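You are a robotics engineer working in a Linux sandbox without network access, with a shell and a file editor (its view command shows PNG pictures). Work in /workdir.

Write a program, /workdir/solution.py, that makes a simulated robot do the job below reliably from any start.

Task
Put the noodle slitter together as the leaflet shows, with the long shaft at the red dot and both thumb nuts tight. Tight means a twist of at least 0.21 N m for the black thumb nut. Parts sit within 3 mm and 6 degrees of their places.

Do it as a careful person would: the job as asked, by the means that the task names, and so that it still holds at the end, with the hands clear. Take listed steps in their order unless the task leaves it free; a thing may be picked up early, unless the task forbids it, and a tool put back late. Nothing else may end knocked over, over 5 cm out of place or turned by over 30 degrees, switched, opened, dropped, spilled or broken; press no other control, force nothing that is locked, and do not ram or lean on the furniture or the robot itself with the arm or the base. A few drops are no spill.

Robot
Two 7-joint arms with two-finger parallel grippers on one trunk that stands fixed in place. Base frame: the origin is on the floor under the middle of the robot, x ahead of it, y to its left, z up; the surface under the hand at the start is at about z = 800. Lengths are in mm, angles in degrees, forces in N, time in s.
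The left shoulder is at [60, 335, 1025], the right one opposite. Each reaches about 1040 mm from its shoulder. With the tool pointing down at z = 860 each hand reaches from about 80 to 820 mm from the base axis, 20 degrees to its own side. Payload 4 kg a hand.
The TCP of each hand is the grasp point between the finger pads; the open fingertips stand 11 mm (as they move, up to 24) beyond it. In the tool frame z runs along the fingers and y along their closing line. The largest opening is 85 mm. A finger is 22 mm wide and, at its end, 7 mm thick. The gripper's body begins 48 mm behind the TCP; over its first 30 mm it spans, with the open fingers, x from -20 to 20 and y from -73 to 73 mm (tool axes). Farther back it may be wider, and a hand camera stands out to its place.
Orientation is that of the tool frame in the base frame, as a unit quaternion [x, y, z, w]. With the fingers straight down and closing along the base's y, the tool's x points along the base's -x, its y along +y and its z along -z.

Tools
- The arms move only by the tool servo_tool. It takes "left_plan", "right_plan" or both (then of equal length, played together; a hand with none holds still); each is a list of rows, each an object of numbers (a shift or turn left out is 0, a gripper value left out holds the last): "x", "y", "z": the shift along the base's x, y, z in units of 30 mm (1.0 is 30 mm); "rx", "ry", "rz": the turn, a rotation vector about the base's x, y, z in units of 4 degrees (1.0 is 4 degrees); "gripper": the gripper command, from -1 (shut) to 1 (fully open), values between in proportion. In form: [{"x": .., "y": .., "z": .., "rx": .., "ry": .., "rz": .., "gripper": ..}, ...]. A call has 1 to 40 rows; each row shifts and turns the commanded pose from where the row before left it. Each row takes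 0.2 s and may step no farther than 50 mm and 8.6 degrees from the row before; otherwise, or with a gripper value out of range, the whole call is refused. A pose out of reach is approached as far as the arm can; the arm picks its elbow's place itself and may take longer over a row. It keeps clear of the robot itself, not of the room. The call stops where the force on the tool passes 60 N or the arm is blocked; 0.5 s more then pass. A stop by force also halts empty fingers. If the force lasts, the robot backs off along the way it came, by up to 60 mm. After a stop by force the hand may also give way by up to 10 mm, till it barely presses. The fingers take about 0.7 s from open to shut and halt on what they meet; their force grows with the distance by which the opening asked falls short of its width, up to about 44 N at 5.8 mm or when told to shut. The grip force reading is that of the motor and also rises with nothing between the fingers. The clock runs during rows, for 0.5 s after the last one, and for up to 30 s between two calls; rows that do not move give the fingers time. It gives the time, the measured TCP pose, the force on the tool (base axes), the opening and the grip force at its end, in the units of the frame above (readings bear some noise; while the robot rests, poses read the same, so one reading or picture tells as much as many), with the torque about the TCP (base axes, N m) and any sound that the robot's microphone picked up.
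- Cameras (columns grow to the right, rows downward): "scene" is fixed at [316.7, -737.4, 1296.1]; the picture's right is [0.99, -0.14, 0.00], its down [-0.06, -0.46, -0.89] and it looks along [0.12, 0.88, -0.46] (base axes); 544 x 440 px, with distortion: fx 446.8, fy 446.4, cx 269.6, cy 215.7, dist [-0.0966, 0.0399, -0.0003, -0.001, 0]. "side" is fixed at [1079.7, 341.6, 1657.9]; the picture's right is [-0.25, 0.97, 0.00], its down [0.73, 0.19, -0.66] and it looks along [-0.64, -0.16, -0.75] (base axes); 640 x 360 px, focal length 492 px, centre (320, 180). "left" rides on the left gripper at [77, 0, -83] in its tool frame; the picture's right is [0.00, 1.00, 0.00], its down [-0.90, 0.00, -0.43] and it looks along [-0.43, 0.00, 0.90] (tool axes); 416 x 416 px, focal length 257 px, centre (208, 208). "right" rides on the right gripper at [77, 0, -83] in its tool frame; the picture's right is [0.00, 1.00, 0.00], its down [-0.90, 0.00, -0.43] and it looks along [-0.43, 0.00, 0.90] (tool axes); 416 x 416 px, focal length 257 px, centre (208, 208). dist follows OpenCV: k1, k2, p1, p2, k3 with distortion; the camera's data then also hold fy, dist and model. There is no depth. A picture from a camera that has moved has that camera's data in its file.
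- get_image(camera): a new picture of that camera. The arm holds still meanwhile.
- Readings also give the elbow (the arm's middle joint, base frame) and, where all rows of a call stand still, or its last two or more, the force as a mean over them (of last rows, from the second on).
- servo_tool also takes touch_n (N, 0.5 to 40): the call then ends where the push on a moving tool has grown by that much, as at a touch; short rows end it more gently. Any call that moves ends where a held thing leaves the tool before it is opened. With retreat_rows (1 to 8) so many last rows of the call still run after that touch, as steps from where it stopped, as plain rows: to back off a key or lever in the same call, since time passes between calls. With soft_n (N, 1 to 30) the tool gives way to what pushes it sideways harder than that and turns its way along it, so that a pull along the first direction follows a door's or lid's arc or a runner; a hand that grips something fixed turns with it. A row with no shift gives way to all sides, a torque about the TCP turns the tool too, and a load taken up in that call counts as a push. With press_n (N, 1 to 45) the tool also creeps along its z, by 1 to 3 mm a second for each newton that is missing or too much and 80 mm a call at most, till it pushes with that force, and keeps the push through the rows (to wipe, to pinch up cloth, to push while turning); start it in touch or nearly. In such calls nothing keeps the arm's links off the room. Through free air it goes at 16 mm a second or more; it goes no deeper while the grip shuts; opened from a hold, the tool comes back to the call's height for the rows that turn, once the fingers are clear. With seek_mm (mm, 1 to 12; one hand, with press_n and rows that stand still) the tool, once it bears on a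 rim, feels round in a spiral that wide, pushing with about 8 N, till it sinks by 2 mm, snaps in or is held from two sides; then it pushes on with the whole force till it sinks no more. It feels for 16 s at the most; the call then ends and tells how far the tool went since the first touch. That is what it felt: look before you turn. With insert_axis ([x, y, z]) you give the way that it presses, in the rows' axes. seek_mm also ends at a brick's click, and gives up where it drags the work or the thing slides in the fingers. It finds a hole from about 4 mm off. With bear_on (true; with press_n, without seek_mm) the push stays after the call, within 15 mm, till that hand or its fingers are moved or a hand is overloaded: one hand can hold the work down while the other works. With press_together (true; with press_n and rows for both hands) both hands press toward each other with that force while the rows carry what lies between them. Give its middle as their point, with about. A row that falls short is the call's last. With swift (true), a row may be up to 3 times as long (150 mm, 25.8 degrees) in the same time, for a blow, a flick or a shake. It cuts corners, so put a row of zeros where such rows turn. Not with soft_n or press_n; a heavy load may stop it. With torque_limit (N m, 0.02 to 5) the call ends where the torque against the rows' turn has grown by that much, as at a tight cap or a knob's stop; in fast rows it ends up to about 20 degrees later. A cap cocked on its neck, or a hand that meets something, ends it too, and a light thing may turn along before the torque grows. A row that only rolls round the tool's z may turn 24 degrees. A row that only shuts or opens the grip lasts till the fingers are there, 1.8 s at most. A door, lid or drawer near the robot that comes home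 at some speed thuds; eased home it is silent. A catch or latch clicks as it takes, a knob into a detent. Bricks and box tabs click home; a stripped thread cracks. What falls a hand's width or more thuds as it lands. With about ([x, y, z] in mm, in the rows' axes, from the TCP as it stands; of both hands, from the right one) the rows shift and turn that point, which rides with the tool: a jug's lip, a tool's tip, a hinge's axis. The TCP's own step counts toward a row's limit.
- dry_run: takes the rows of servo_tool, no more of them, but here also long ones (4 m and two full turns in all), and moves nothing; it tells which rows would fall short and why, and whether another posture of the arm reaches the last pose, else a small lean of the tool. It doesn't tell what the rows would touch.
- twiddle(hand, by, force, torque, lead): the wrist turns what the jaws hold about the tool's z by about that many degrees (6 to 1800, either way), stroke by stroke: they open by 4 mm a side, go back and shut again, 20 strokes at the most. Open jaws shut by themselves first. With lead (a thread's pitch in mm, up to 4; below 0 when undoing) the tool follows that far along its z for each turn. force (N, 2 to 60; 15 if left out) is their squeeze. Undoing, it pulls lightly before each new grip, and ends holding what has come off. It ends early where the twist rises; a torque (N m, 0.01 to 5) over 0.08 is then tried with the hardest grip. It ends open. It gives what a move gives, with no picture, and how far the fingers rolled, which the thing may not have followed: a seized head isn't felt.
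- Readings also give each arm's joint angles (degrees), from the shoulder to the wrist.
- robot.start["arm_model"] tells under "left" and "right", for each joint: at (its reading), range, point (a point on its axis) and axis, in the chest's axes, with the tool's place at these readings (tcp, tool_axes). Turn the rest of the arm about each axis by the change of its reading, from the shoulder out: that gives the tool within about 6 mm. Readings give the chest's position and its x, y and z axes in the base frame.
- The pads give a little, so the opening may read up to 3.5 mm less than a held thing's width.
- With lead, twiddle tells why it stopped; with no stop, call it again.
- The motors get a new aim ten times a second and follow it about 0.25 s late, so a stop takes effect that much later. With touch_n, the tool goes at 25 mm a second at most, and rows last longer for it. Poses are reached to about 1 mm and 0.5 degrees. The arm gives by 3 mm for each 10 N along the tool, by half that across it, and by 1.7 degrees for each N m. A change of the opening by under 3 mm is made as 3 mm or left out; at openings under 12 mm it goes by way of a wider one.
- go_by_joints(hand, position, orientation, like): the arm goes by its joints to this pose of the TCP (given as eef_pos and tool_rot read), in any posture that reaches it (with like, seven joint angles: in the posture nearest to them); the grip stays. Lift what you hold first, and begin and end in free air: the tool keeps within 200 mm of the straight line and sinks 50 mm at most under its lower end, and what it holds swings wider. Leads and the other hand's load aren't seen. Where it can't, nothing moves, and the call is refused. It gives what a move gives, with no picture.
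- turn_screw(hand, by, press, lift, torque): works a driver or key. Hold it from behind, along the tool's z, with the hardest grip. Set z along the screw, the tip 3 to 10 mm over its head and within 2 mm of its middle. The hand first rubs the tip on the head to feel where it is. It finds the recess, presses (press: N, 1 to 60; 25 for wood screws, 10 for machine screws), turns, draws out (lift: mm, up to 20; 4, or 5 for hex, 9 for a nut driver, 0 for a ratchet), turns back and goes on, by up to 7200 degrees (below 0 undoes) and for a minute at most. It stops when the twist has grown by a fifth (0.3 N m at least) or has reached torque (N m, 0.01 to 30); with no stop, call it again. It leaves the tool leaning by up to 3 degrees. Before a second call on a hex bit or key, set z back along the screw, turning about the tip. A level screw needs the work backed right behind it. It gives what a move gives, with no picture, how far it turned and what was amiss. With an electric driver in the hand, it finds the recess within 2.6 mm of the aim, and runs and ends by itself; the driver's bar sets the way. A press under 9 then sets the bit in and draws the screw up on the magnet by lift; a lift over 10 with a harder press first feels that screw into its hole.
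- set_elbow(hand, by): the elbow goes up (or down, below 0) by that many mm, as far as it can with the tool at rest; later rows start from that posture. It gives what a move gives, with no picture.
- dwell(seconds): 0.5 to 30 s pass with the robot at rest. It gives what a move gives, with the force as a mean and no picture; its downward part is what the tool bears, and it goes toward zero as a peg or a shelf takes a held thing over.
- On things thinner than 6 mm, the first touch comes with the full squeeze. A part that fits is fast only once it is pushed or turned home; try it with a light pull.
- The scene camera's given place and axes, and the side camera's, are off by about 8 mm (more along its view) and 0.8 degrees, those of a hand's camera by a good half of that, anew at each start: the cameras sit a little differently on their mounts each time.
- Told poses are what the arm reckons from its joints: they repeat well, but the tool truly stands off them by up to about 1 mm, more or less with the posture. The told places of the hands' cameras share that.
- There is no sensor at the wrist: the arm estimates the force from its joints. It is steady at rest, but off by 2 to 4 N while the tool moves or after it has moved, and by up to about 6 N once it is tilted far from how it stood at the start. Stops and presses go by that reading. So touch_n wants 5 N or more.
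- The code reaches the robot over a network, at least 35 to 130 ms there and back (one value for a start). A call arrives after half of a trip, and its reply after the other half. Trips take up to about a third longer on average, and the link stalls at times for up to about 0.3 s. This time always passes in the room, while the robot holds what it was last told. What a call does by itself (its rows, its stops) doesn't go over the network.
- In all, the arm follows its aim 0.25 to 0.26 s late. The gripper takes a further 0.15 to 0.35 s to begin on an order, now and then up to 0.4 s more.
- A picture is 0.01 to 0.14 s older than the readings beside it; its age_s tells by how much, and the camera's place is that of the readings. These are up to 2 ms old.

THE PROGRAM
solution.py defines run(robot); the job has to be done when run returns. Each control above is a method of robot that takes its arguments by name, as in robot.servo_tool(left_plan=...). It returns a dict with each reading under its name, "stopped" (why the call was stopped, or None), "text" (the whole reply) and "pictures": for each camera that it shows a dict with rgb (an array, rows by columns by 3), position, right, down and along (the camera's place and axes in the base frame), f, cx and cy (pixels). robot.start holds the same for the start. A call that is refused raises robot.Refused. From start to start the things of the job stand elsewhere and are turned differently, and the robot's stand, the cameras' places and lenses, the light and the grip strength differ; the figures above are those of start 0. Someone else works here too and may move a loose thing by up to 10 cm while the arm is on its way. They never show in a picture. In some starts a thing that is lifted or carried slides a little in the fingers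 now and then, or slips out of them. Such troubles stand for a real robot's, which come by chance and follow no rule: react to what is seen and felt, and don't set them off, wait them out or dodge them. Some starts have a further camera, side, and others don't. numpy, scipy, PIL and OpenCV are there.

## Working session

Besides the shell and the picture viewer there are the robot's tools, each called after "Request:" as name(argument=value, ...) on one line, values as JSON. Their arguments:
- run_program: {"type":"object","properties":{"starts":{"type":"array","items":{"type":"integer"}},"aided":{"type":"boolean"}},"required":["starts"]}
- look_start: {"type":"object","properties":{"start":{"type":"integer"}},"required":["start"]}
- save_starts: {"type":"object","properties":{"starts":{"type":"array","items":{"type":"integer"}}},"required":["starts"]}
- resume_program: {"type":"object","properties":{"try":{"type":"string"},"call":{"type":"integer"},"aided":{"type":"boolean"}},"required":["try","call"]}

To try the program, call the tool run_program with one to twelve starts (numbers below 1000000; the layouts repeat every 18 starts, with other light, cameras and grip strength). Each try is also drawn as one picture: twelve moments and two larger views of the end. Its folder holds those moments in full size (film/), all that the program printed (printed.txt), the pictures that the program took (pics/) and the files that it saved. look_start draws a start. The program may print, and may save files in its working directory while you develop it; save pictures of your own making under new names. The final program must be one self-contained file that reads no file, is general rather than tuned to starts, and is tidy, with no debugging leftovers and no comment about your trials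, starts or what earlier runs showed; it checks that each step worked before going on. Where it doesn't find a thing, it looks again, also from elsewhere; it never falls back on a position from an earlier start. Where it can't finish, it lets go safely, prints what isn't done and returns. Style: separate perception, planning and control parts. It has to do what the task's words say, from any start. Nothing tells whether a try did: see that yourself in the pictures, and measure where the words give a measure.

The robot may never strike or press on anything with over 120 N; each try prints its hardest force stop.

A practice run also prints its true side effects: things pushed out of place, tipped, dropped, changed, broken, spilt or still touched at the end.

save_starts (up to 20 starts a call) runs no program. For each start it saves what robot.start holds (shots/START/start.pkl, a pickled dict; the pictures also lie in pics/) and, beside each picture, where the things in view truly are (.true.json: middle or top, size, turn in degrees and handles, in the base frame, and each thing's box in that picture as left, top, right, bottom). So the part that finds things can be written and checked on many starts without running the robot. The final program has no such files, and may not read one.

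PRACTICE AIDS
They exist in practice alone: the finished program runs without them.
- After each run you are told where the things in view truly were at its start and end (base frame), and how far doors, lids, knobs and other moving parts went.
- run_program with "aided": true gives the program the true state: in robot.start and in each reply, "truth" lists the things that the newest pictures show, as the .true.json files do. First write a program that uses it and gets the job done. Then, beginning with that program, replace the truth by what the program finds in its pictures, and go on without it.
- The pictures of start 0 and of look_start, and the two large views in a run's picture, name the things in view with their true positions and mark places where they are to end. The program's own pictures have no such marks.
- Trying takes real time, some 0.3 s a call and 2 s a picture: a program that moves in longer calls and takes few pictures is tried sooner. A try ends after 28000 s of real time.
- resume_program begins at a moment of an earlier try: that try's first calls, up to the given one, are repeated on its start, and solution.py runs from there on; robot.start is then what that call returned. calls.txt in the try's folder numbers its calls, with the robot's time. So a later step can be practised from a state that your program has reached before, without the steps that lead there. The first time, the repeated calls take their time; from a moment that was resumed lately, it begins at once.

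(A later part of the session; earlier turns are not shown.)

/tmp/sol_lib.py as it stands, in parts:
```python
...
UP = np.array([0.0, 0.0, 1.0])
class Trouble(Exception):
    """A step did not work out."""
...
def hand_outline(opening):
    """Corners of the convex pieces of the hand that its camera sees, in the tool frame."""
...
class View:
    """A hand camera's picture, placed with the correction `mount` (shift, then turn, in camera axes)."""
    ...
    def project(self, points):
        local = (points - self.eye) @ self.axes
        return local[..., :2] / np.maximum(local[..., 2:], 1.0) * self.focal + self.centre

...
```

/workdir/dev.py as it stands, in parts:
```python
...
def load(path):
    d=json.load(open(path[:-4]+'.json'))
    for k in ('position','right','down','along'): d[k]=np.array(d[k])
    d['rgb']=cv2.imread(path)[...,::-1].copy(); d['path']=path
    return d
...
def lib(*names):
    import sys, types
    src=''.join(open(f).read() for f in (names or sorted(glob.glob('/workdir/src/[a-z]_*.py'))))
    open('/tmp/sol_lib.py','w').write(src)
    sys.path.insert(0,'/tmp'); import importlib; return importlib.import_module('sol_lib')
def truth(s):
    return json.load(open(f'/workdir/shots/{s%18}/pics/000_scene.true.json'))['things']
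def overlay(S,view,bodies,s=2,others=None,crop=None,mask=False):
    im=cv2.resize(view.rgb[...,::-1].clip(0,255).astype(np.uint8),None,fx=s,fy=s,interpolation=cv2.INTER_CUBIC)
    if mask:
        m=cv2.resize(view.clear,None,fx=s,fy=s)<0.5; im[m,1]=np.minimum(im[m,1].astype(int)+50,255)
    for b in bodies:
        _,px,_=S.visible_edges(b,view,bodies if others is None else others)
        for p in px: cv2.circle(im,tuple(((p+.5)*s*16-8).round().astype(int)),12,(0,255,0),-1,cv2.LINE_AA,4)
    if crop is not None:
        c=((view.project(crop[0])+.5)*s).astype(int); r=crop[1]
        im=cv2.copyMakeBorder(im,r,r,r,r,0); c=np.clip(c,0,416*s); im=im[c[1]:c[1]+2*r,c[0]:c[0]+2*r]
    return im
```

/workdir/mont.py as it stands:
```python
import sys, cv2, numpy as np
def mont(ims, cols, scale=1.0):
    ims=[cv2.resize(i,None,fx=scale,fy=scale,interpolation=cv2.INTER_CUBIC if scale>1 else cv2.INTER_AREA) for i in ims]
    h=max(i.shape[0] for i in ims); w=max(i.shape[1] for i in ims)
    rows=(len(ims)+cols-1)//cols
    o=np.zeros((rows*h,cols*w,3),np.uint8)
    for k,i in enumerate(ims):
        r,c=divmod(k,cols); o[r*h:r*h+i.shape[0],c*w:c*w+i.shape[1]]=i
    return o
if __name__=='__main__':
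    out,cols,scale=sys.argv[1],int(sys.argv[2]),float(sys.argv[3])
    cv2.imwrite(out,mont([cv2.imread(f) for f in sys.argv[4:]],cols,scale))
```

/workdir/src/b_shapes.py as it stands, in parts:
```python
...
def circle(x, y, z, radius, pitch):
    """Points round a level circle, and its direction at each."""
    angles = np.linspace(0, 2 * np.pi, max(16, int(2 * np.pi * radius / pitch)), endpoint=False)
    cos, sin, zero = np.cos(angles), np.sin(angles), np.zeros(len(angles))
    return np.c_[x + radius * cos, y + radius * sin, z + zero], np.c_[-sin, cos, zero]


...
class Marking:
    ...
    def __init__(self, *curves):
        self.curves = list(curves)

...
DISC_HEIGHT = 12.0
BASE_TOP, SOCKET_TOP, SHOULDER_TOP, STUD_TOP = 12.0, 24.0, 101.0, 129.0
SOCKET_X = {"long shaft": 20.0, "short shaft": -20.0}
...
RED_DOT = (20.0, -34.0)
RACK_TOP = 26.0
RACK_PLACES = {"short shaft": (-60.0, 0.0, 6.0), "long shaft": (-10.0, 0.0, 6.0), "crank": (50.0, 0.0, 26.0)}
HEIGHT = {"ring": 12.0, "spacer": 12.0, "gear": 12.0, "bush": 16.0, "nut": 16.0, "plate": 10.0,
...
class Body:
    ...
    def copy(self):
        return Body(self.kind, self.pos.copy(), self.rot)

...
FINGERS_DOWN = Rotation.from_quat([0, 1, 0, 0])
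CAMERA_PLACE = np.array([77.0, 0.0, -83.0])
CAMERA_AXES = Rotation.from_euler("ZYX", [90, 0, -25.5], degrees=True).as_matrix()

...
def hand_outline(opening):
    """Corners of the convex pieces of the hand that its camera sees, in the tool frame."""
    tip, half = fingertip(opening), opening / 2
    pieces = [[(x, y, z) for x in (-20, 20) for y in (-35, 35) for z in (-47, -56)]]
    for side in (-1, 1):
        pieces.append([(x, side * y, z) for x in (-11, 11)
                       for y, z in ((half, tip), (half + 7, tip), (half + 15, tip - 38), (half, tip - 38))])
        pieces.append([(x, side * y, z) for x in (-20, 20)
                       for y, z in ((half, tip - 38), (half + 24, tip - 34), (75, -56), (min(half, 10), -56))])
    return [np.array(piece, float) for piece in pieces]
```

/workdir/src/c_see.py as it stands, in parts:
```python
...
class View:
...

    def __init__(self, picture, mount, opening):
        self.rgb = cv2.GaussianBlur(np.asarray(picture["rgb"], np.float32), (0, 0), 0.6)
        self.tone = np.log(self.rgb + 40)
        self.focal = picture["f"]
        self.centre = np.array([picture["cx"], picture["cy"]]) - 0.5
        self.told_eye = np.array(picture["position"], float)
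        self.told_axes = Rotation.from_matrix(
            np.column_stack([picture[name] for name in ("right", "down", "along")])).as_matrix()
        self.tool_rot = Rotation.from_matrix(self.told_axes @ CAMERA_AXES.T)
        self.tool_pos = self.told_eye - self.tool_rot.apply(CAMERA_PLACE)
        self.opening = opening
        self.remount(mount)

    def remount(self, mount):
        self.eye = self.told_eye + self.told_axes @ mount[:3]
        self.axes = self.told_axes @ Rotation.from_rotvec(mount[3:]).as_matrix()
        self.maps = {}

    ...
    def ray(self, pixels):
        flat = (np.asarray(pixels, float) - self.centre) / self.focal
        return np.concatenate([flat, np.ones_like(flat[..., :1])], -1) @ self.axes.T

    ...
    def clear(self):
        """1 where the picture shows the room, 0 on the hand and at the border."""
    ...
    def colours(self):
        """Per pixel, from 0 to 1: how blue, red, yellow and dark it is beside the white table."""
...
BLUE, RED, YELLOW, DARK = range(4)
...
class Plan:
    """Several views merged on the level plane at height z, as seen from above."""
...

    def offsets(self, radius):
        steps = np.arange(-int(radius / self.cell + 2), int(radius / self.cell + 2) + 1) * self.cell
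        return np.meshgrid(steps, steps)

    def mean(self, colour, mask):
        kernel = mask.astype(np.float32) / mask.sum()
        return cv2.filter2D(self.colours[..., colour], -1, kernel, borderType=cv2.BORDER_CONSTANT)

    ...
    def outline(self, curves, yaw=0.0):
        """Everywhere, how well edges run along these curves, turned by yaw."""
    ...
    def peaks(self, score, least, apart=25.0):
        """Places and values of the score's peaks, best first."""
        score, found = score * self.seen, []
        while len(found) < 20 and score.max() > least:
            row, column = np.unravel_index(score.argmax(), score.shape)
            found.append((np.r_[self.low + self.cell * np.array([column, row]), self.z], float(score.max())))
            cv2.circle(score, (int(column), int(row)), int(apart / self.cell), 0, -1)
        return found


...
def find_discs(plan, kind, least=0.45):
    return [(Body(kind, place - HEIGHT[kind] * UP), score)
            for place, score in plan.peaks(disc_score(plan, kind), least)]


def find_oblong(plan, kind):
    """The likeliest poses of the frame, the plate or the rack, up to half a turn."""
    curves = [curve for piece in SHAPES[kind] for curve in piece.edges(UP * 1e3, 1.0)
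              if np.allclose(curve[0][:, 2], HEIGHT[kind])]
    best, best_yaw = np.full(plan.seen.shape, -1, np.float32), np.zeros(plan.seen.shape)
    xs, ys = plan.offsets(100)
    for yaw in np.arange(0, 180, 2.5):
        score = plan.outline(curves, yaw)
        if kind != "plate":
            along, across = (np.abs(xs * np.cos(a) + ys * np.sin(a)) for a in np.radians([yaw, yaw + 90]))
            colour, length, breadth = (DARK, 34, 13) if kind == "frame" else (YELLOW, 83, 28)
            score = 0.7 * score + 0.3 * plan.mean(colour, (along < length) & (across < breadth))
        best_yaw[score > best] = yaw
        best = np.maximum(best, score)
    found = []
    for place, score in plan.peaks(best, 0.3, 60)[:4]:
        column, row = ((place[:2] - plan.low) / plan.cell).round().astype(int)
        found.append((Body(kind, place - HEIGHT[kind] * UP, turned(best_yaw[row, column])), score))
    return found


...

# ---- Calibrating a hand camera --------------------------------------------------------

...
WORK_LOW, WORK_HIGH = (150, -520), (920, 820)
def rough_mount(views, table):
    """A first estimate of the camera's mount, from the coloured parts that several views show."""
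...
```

View /workdir/v/a.png

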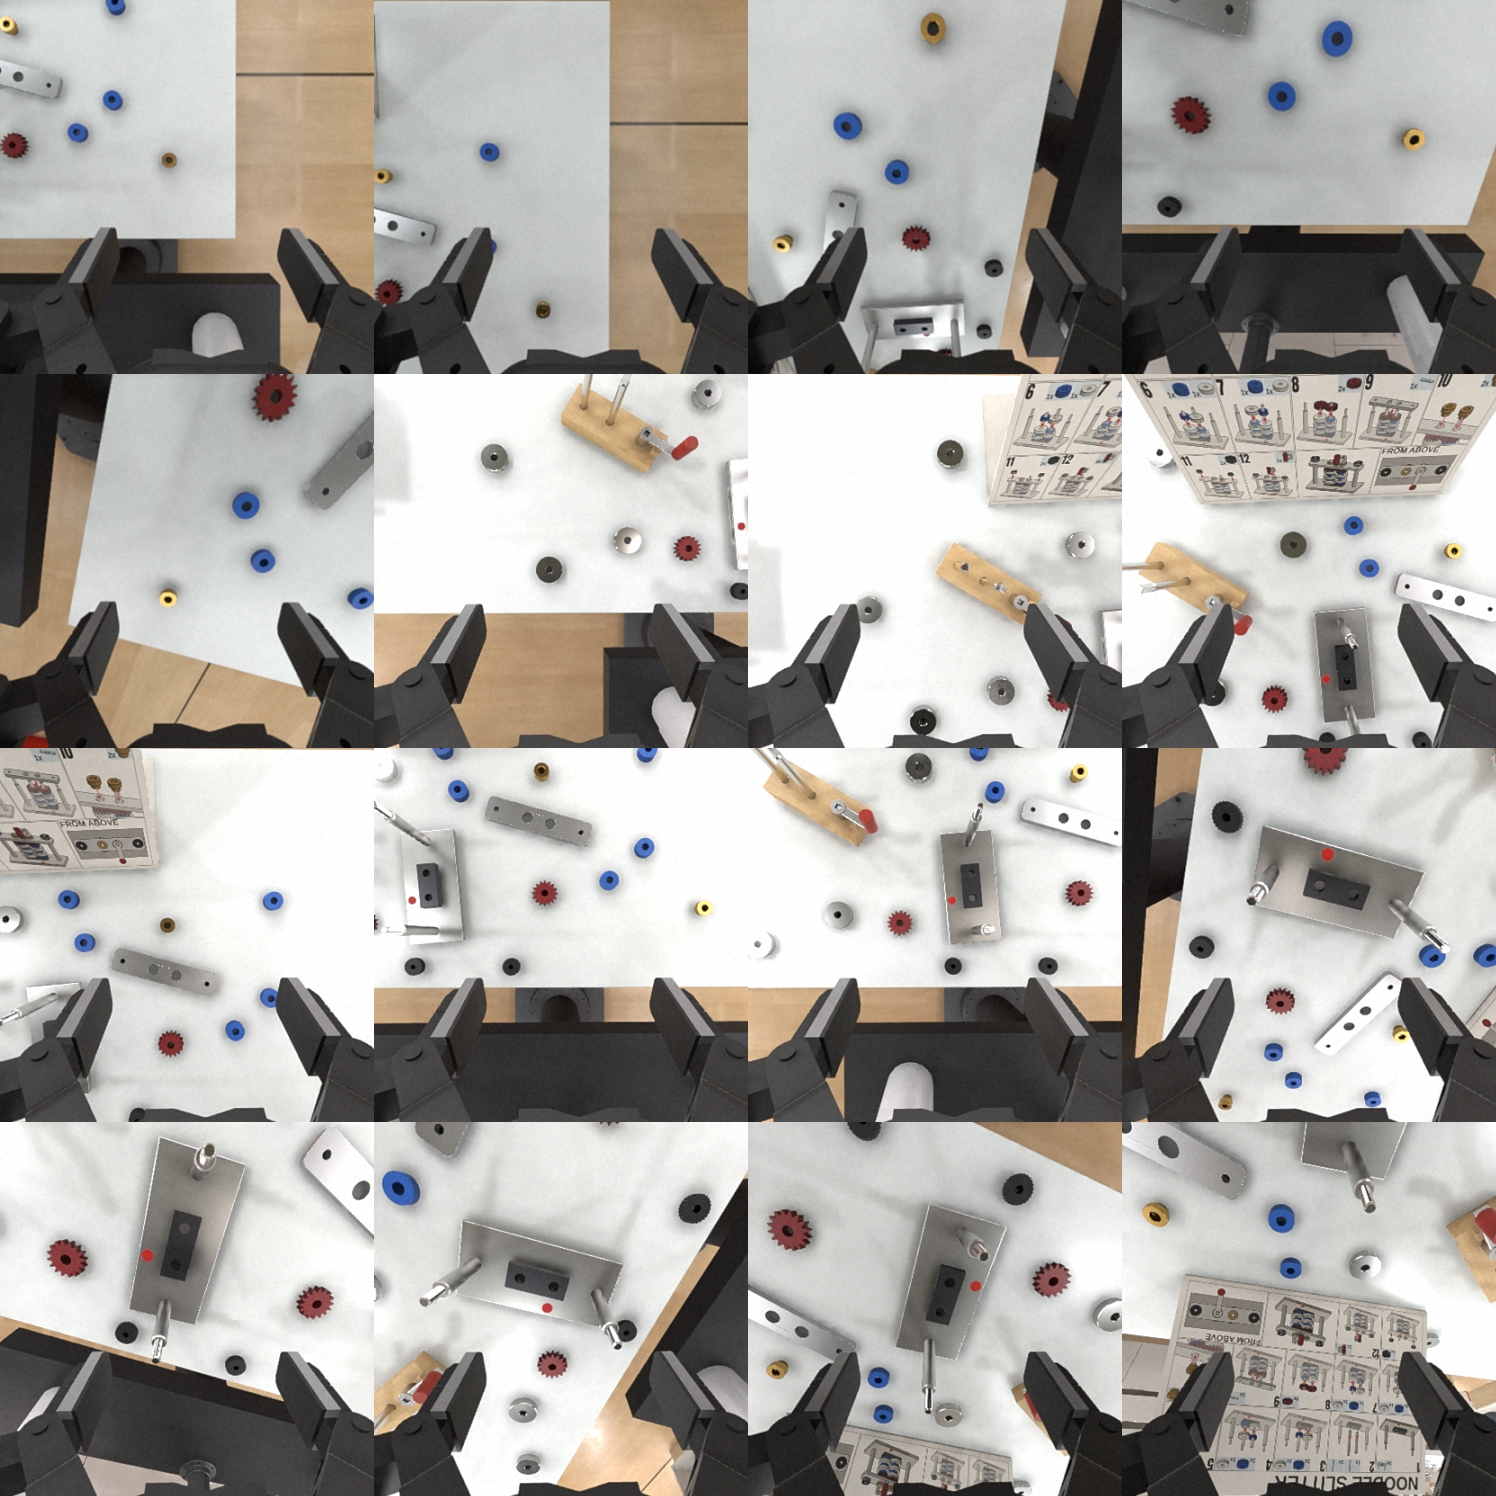

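```bash
cd /workdir; sed -i 's/c=np.clip(c,0,416\*s)/c=np.clip(c,0,int(416*s))/' dev.py; rm v/a.png; python3 t2.py
```

```text
[0.63, 0.5, 0.79, 0.55, 0.57, 0.66, 0.63, 0.69, 0.59, 0.63]
[-2.42  3.62  9.87] [-0.06  0.11  0.08] 0.31960434850474095
short shaft 0.6010753029852961 [-60.9    1.08   5.3 ] 0.7541857209273176
long shaft 0.5564439915181056 [-10.25  -0.95   5.76] 0.34678797850675586
crank 0.561523517911986 [50.05 -0.56 25.41] 1.1127754028829124
```

View /workdir/v/a.png

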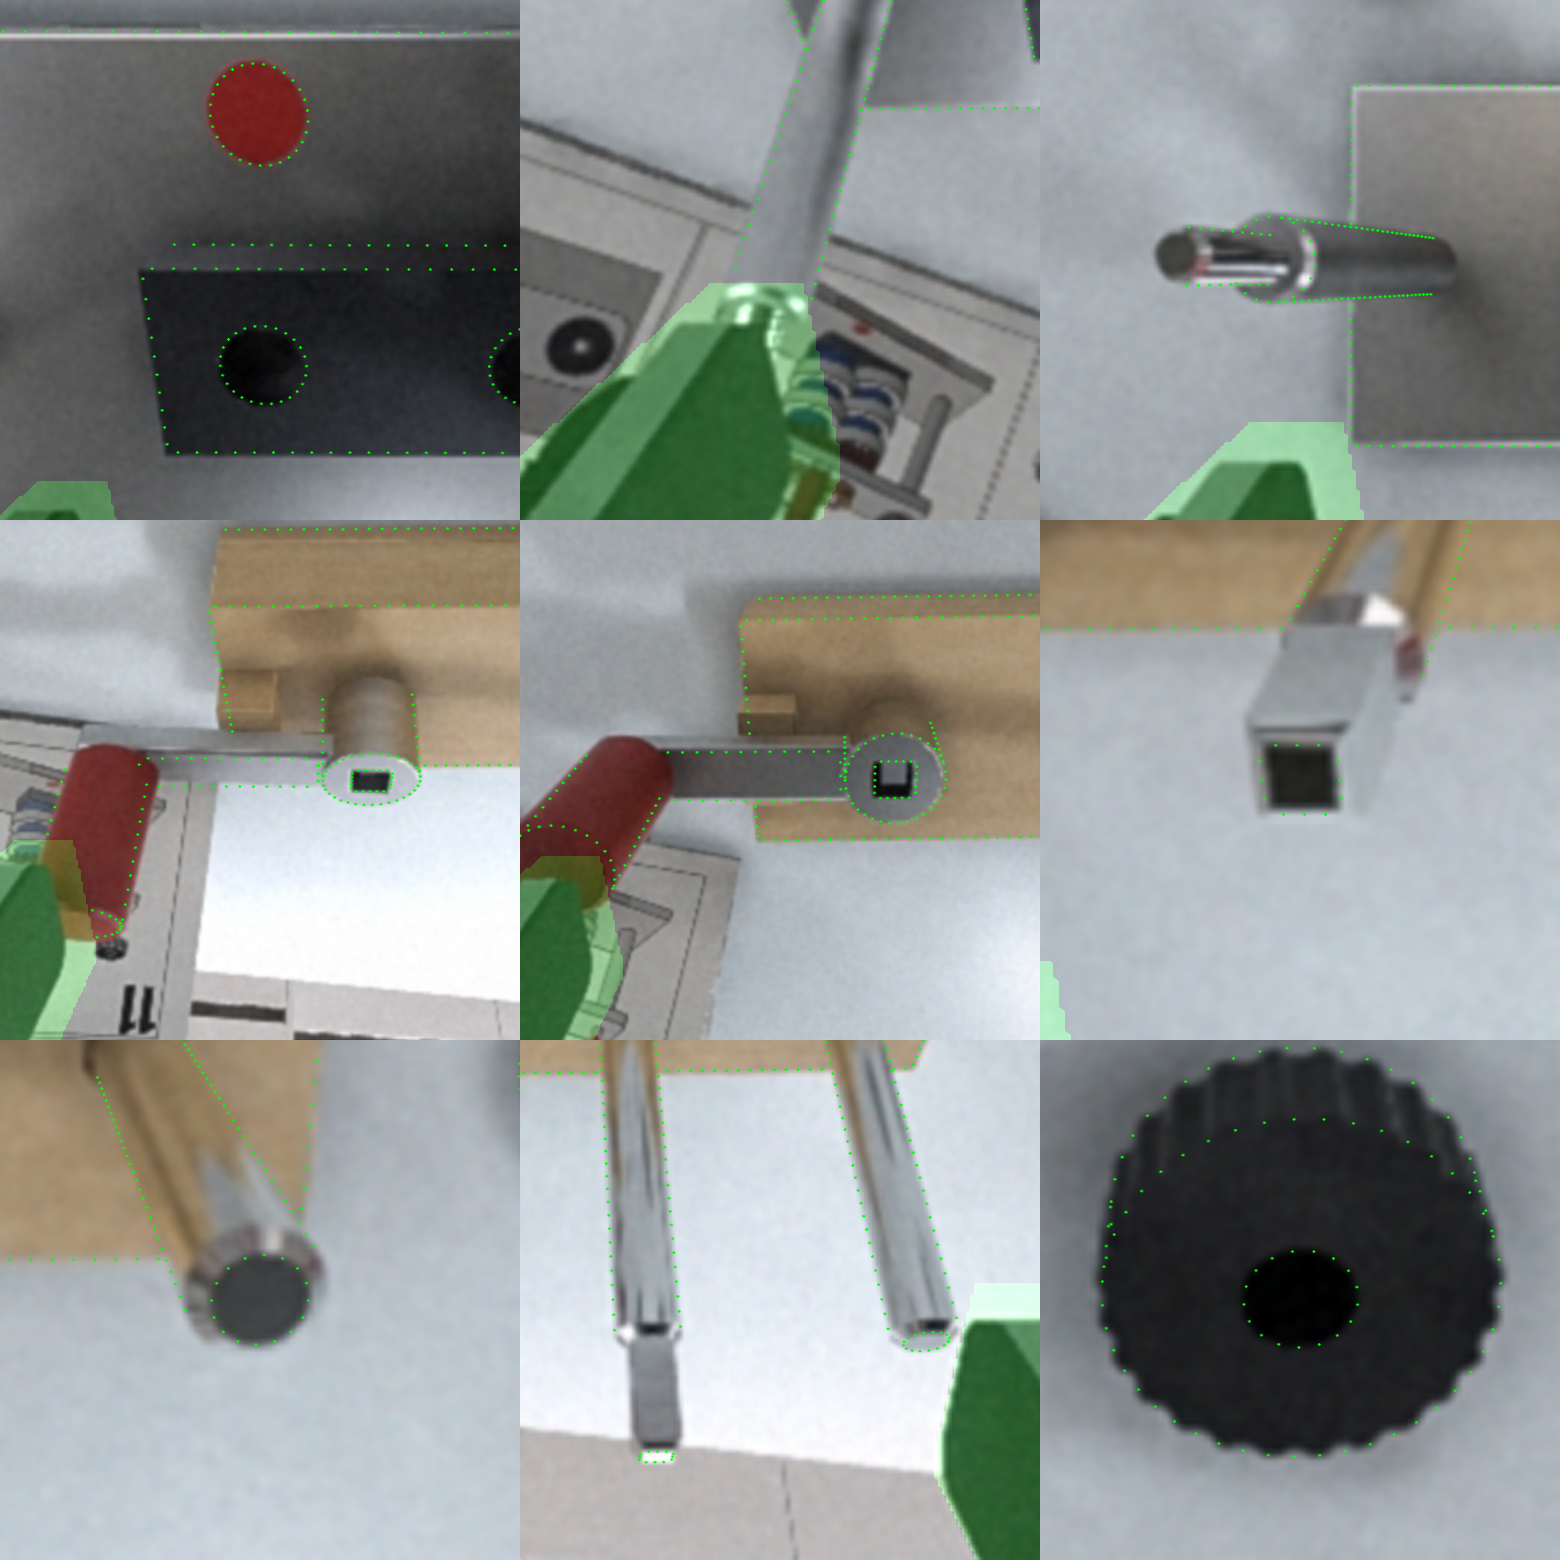

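```bash
cd /workdir; cat > t3.py <<'E'
from dev import *
S=lib()
ims=[]
for s in (12,14,17,3,5,7):
    P=[p for p in pickle.load(open(f'runs/007_start{s}/views.pkl','rb')) if p['side']=='left']
    m,t,B=pickle.load(open(f'v/cal{s}.pkl','rb'))
    v=S.View(P[2],m,85); v.rgb=np.median([p['rgb'] for p in P],axis=0)
    k=3; im=cv2.resize(v.rgb[...,::-1].astype(np.uint8),None,fx=k,fy=k,interpolation=cv2.INTER_CUBIC)
    for piece in S.hand_outline(85):
        c=(v.project(v.tool_pos+v.tool_rot.apply(piece))+.5)*k-.5
        cv2.polylines(im,[cv2.convexHull(c.round().astype(np.int32))],True,(0,255,0),1)
    ims.append(np.hstack([im[235*k:335*k,60*k:150*k],im[235*k:335*k,266*k:356*k]]))
    if s in(12,5): ims.append(cv2.resize(im[200*k:],(540,280)))
cv2.imwrite('v/a.png',mont(ims,2))
E
python3 t3.py
```

```text
(no output)
```

View /workdir/v/a.png

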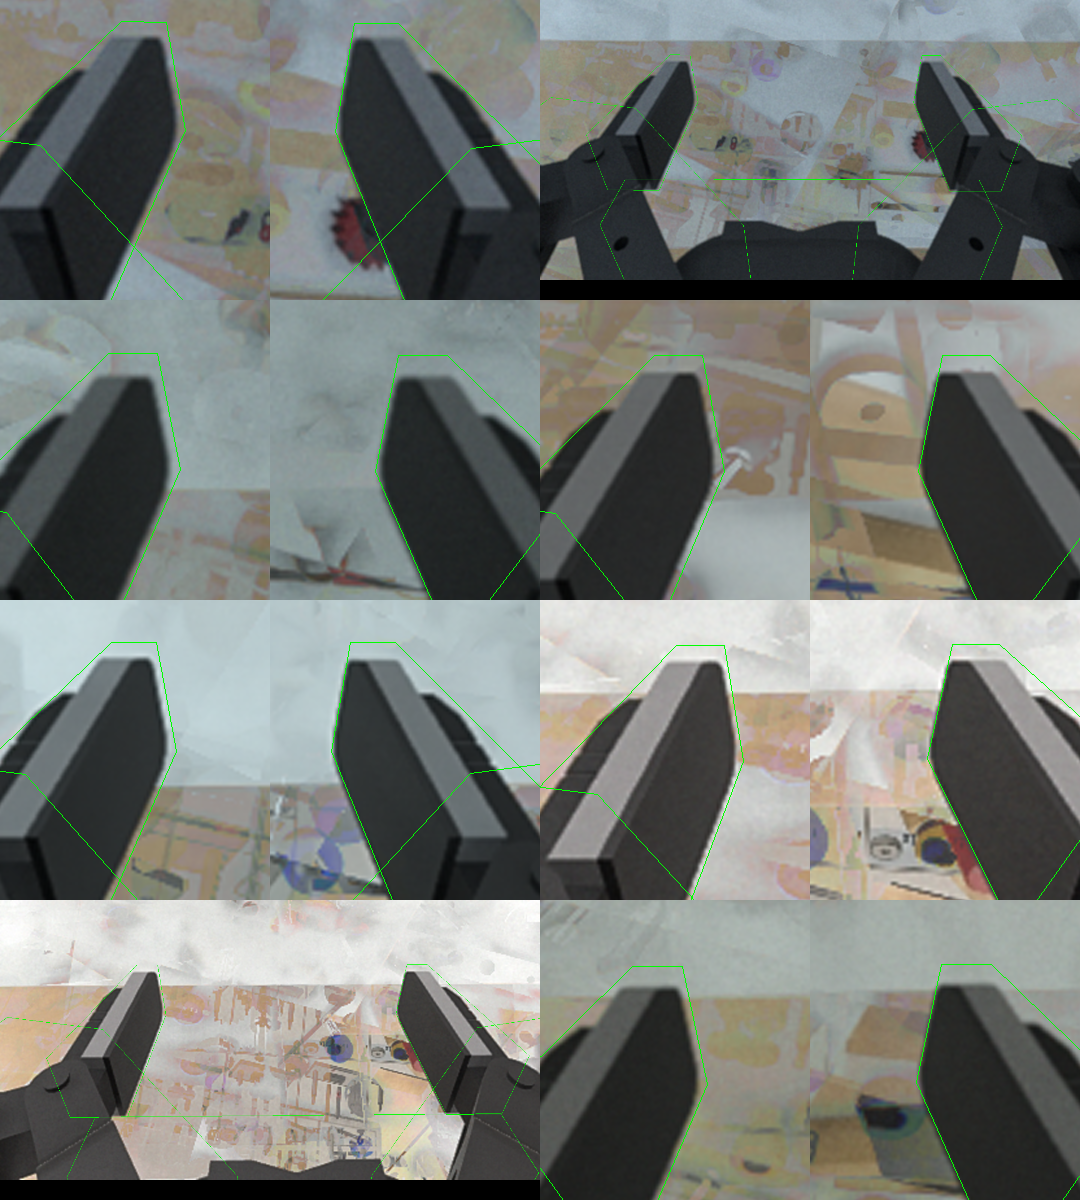

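```bash
cd /workdir; python3 - <<'E'
import re
p='src/b_shapes.py'; s=open(p).read()
s=s.replace("CAMERA_PLACE = np.array([77.0, 0.0, -83.0])\n","")
s=s.replace('''    pieces = [[(x, y, z) for x in (-20, 20) for y in (-35, 35) for z in (-47, -56)]]
    for side in (-1, 1):
        pieces.append([(x, side * y, z) for x in (-11, 11)
                       for y, z in ((half, tip), (half + 7, tip), (half + 15, tip - 38), (half, tip - 38))])
        pieces.append([(x, side * y, z) for x in (-20, 20)
                       for y, z in ((half, tip - 38), (half + 24, tip - 34), (75, -56), (min(half, 10), -56))])
''','''    pieces = [[(x, y, z) for x in (-16, 16) for y in (-35, 35) for z in (-48, -58)]]
    for side in (-1, 1):
        pad = ((half, tip - 1), (half + 7, tip - 1), (half + 12, tip - 14), (half + 15, tip - 38), (half, tip - 38))
        pieces.append([(x, side * y, z) for x in (-10.5, 10.5) for y, z in pad])
        links = ((14, half, tip - 38), (14, half + 26, tip - 34), (20, 75, -58), (20, half / 2, -58))
        pieces.append([(front * x, side * y, z) for front in (-1, 1) for x, y, z in links])
''')
s=s.replace("BASE_TOP, SOCKET_TOP, SHOULDER_TOP, STUD_TOP = 12.0, 24.0, 101.0, 129.0","BASE_TOP, SOCKET_TOP, SHOULDER_TOP, STUD_TOP = 12.0, 24.0, 101.0, 129.0")
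open(p,'w').write(s)
p='src/c_see.py'; s=open(p).read()
s=s.replace("def __init__(self, picture, mount, opening):","def __init__(self, picture, mount, tool_pos, opening):")
s=s.replace("        self.tool_pos = self.told_eye - self.tool_rot.apply(CAMERA_PLACE)\n        self.opening = opening\n","        self.tool_pos, self.opening = np.array(tool_pos, float), opening\n")
s=s.replace('''    for yaw in np.arange(0, 180, 2.5):
        score = plan.outline(curves, yaw)
        if kind != "plate":
            along, across = (np.abs(xs * np.cos(a) + ys * np.sin(a)) for a in np.radians([yaw, yaw + 90]))
            colour, length, breadth = (DARK, 34, 13) if kind == "frame" else (YELLOW, 83, 28)
            score = 0.7 * score + 0.3 * plan.mean(colour, (along < length) & (across < breadth))
''','''    for yaw in np.arange(0, 180, 3.0):
        score = plan.outline(curves, yaw)
        if kind != "plate":
            along, across = (np.abs(xs * np.cos(a) + ys * np.sin(a)) for a in np.radians([yaw, yaw + 90]))
            colour, length, breadth = (DARK, 36, 15) if kind == "frame" else (YELLOW, 85, 30)
            beyond = np.maximum(along - length, across - breadth)
            contrast = plan.mean(colour, beyond < -1) - plan.mean(colour, (beyond > 8) & (beyond < 20))
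            score = 0.7 * score + 0.4 * contrast
''').replace("plan.offsets(100)","plan.offsets(115)")
s=s.replace('''    def offsets(self, radius):''','''    def places(self, cells):
        return self.low + self.cell * np.asarray(cells, float)

    def keep_to(self, outline):
        """Leaves what lies outside the convex outline out of all searches."""
        inside = np.zeros(self.seen.shape, np.uint8)
        cv2.fillConvexPoly(inside, ((outline - self.low) / self.cell).round().astype(np.int32), 1)
        self.seen &= inside > 0
        return self

    def offsets(self, radius):''')
s=s.replace("np.r_[self.low + self.cell * np.array([column, row]), self.z]","np.r_[self.places([column, row]), self.z]")
s=s.replace('''# ---- Calibrating a hand camera''','''def find_table(views, table):
    """The outline of the table top, as far as it lies in the work space."""
    plan = Plan(views, WORK_LOW, WORK_HIGH, table, 4.0)
    white = (plan.seen & (plan.colours.sum(2) < 0.25)).astype(np.uint8)
    white = cv2.morphologyEx(white, cv2.MORPH_OPEN, np.ones((7, 7), np.uint8))
    outlines = cv2.findContours(white, cv2.RETR_EXTERNAL, cv2.CHAIN_APPROX_SIMPLE)[0]
    if not outlines:
        raise Trouble("the table is not in view")
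    return plan.places(cv2.convexHull(max(outlines, key=cv2.contourArea))[:, 0])


def textured_points(views):
    """Places of the features that two views agree on."""
    sift, matcher = cv2.SIFT_create(contrastThreshold=0.02), cv2.BFMatcher()
    features = [sift.detectAndCompute(view.rgb.mean(2).astype(np.uint8), view.clear.astype(np.uint8))
                for view in views]
    features = [(view, *found) for view, found in zip(views, features) if len(found[0]) > 2]
    places = [np.zeros((0, 3))]
    for k, (one, keys_one, looks_one) in enumerate(features):
        for other, keys_other, looks_other in features[:k]:
            pairs = [a for a, b in matcher.knnMatch(looks_one, looks_other, k=2) if a.distance < 0.8 * b.distance]
            if not pairs:
                continue
            a = one.ray([keys_one[pair.queryIdx].pt for pair in pairs])
            b = other.ray([keys_other[pair.trainIdx].pt for pair in pairs])
            normal, base = np.cross(a, b), other.eye - one.eye
            size = np.linalg.norm(normal, axis=1) + 1e-9
            depth = (np.cross(base, b) * normal).sum(1) / size ** 2
            good = (np.abs(normal @ base) / size < 2) & (size > 0.15) & (depth > 80) & (depth < 700)
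            places.append(one.eye + depth[good, None] * a[good])
    return np.vstack(places)


def find_leaflet(views, table):
    """Points that cover the leaflet on its sloping stand, or None."""
    points = textured_points(views)
    points = points[points[:, 2] > table + 10]
    if len(points) < 20:
        return None
    trios = points[np.random.default_rng(0).integers(len(points), size=(600, 3))]
    normals = np.cross(trios[:, 1] - trios[:, 0], trios[:, 2] - trios[:, 0])
    normals /= np.linalg.norm(normals, axis=1, keepdims=True) + 1e-9
    on_plane = np.abs(np.einsum("tk,tpk->tp", normals, points[None] - trios[:, :1])) < 3
    on_plane &= ((np.abs(normals[:, 2]) > 0.2) & (np.abs(normals[:, 2]) < 0.8))[:, None]
    points = points[on_plane[on_plane.sum(1).argmax()]]
    if len(points) < 20:
        return None
    middle = points.mean(0)
    normal = np.linalg.svd(points - middle, full_matrices=False)[2][2]
    across = np.cross(UP, normal) / np.hypot(normal[0], normal[1])
    slope = np.cross(normal, across)
    sideways = (points - middle) @ across
    near = sideways[np.abs(sideways - np.median(sideways)) < LEAFLET_SIZE[0] * 0.8]
    foot = middle + across * np.percentile(near, [2, 98]).mean() + slope * (table - middle[2]) / slope[2]
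    return np.array([foot + across * a + slope * np.sign(slope[2]) * b
                     for a in np.linspace(-0.5, 0.5, 30) * LEAFLET_SIZE[0]
                     for b in np.linspace(0, 1, 22) * LEAFLET_SIZE[1]])


# ---- Calibrating a hand camera''')
open(p,'w').write(s)
p='src/b_shapes.py'; s=open(p).read()
s=s.replace("RACK_TOP = 26.0\n","LEAFLET_SIZE = (440.0, 310.0)\nRACK_TOP = 26.0\n")
open(p,'w').write(s)
E
cat > t1.py <<'E'
from dev import *
S=lib()
ims=[];lf=[]
for f in sorted(glob.glob('runs/007*/views.pkl')):
    s=int(f.split('start')[1].split('/')[0]); P=pickle.load(open(f,'rb')); T=truth(s)
    t0=time.time()
    V={h:[S.View(p,np.zeros(6),p['tcp'],85) for p in P if p['side']==h] for h in ('left','right')}
    m,table=S.rough_mount(V['left'],800); m2,t2=S.rough_mount(V['right'],800)
    A=V['left']+V['right']; B=[]
    out=S.find_table(A,table)
    pl={h:S.Plan(A,S.WORK_LOW,S.WORK_HIGH,table+h,2).keep_to(out) for h in (12,16,26)}
    print(s,time.time()-t0)
    for kind,h in (('frame',12),('rack',26),('plate',12)):
        c=S.find_oblong(pl[h],kind); print('  ',kind,[(round(sc,2)) for b,sc in c],end='')
    for kind,n,h in (('ring',5,12),('bush',2,16),('nut',2,16)):
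        c=S.find_discs(pl[h],kind,0.25); print('  ',kind,[round(sc,2) for b,sc in c[:n]],[round(sc,2) for b,sc in c[n:n+1]],end='')
    print(time.time()-t0)
    m,t,B=pickle.load(open(f'v/cal{s}.pkl','rb'))
    for v in V['left']: v.remount(m)
    L=S.find_leaflet(V['left'],t); print('  leaf',L[0],L[21],L[-22],time.time()-t0)
    v=V['left'][-1]; im=v.rgb[...,::-1].astype(np.uint8).copy()
    lf.append(P[-1]['rgb'][130:,:,::-1][::-1,::-1])
    v=V['left'][2]; im=v.rgb[...,::-1].astype(np.uint8).copy()
    for p in v.project(L): cv2.circle(im,tuple(p.astype(int)),1,(0,255,0))
    ims.append(im[:230])
    v=V['left'][5]; im=v.rgb[...,::-1].astype(np.uint8).copy()
    cv2.polylines(im,[v.project(np.c_[out,np.full(len(out),800)]).astype(np.int32)],True,(0,0,255))
cv2.imwrite('v/a.png',mont(ims,3)); cv2.imwrite('v/b.png',mont(lf,2,1.8))
E
python3 t1.py
```

```text
12 4.161784410476685
   frame [0.64]   rack [0.66, 0.37, 0.34]   plate [0.57, 0.4, 0.36, 0.33]   ring [0.91, 0.84, 0.79, 0.78, 0.74] [0.56]   bush [0.95, 0.92] [0.29]   nut [0.99, 0.98] [0.41]11.630328893661499
  leaf [746.95 384.29 799.44] [ 901.57  391.94 1068.02] [768.7  -55.17 799.44] 12.095454692840576
14 3.962824583053589
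   frame [0.63]   rack [0.62, 0.37, 0.32, 0.31]   plate [0.69, 0.42, 0.38, 0.36]   ring [1.11, 0.9, 0.85, 0.85, 0.79] [0.62]   bush [0.99, 0.98] [0.38]   nut [0.98, 0.96] [0.62]11.834693431854248
  leaf [676.   383.49 798.48] [ 830.49  382.82 1067.24] [674.1  -56.51 798.48] 12.264960527420044
17 3.951864242553711
   frame [0.64, 0.3]   rack [0.66, 0.41, 0.37, 0.37]   plate [0.82, 0.44, 0.41, 0.4]   ring [0.89, 0.88, 0.84, 0.81, 0.73] [0.62]   bush [0.94, 0.93] [0.27]   nut [0.99, 0.98] [0.3]11.286923170089722
  leaf [763.02 -53.77 798.96] [ 917.68  -48.6  1067.57] [748.33 385.99 798.96] 11.706351518630981
3 3.9505341053009033
   frame [0.69]   rack [0.71, 0.39, 0.35, 0.34]   plate [0.69, 0.42, 0.39, 0.36]   ring [0.9, 0.9, 0.87, 0.85, 0.83] [0.63]   bush [0.99, 0.92] [0.49]   nut [0.99, 0.98] [0.32]11.706828832626343
  leaf [671.08 -35.9  799.13] [ 827.59  -29.93 1066.65] [654.31 403.78 799.13] 12.175002098083496
5 3.9279539585113525
   frame [0.72]   rack [0.67, 0.36, 0.33]   plate [0.71, 0.36, 0.33, 0.32]   ring [1.0, 0.92, 0.66, 0.66, 0.64] [0.58]   bush [0.96, 0.9] [0.4]   nut [0.98, 0.98] [0.47]11.80419635772705
  leaf [737.28  30.23 798.4 ] [ 890.81   37.44 1067.62] [716.65 469.75 798.4 ] 12.385022640228271
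7 3.78700852394104
   frame [0.64, 0.37, 0.36, 0.31]   rack [0.64, 0.35, 0.31, 0.31]   plate [0.79, 0.39, 0.37, 0.37]   ring [0.93, 0.89, 0.87, 0.79, 0.75] [0.57]   bush [0.94, 0.94] [0.59]   nut [0.99, 0.98] [0.34]11.730257272720337
  leaf [702.24 -42.58 798.53] [ 858.19  -47.86 1066.4 ] [717.11 397.17 798.53] 12.216751098632812
```

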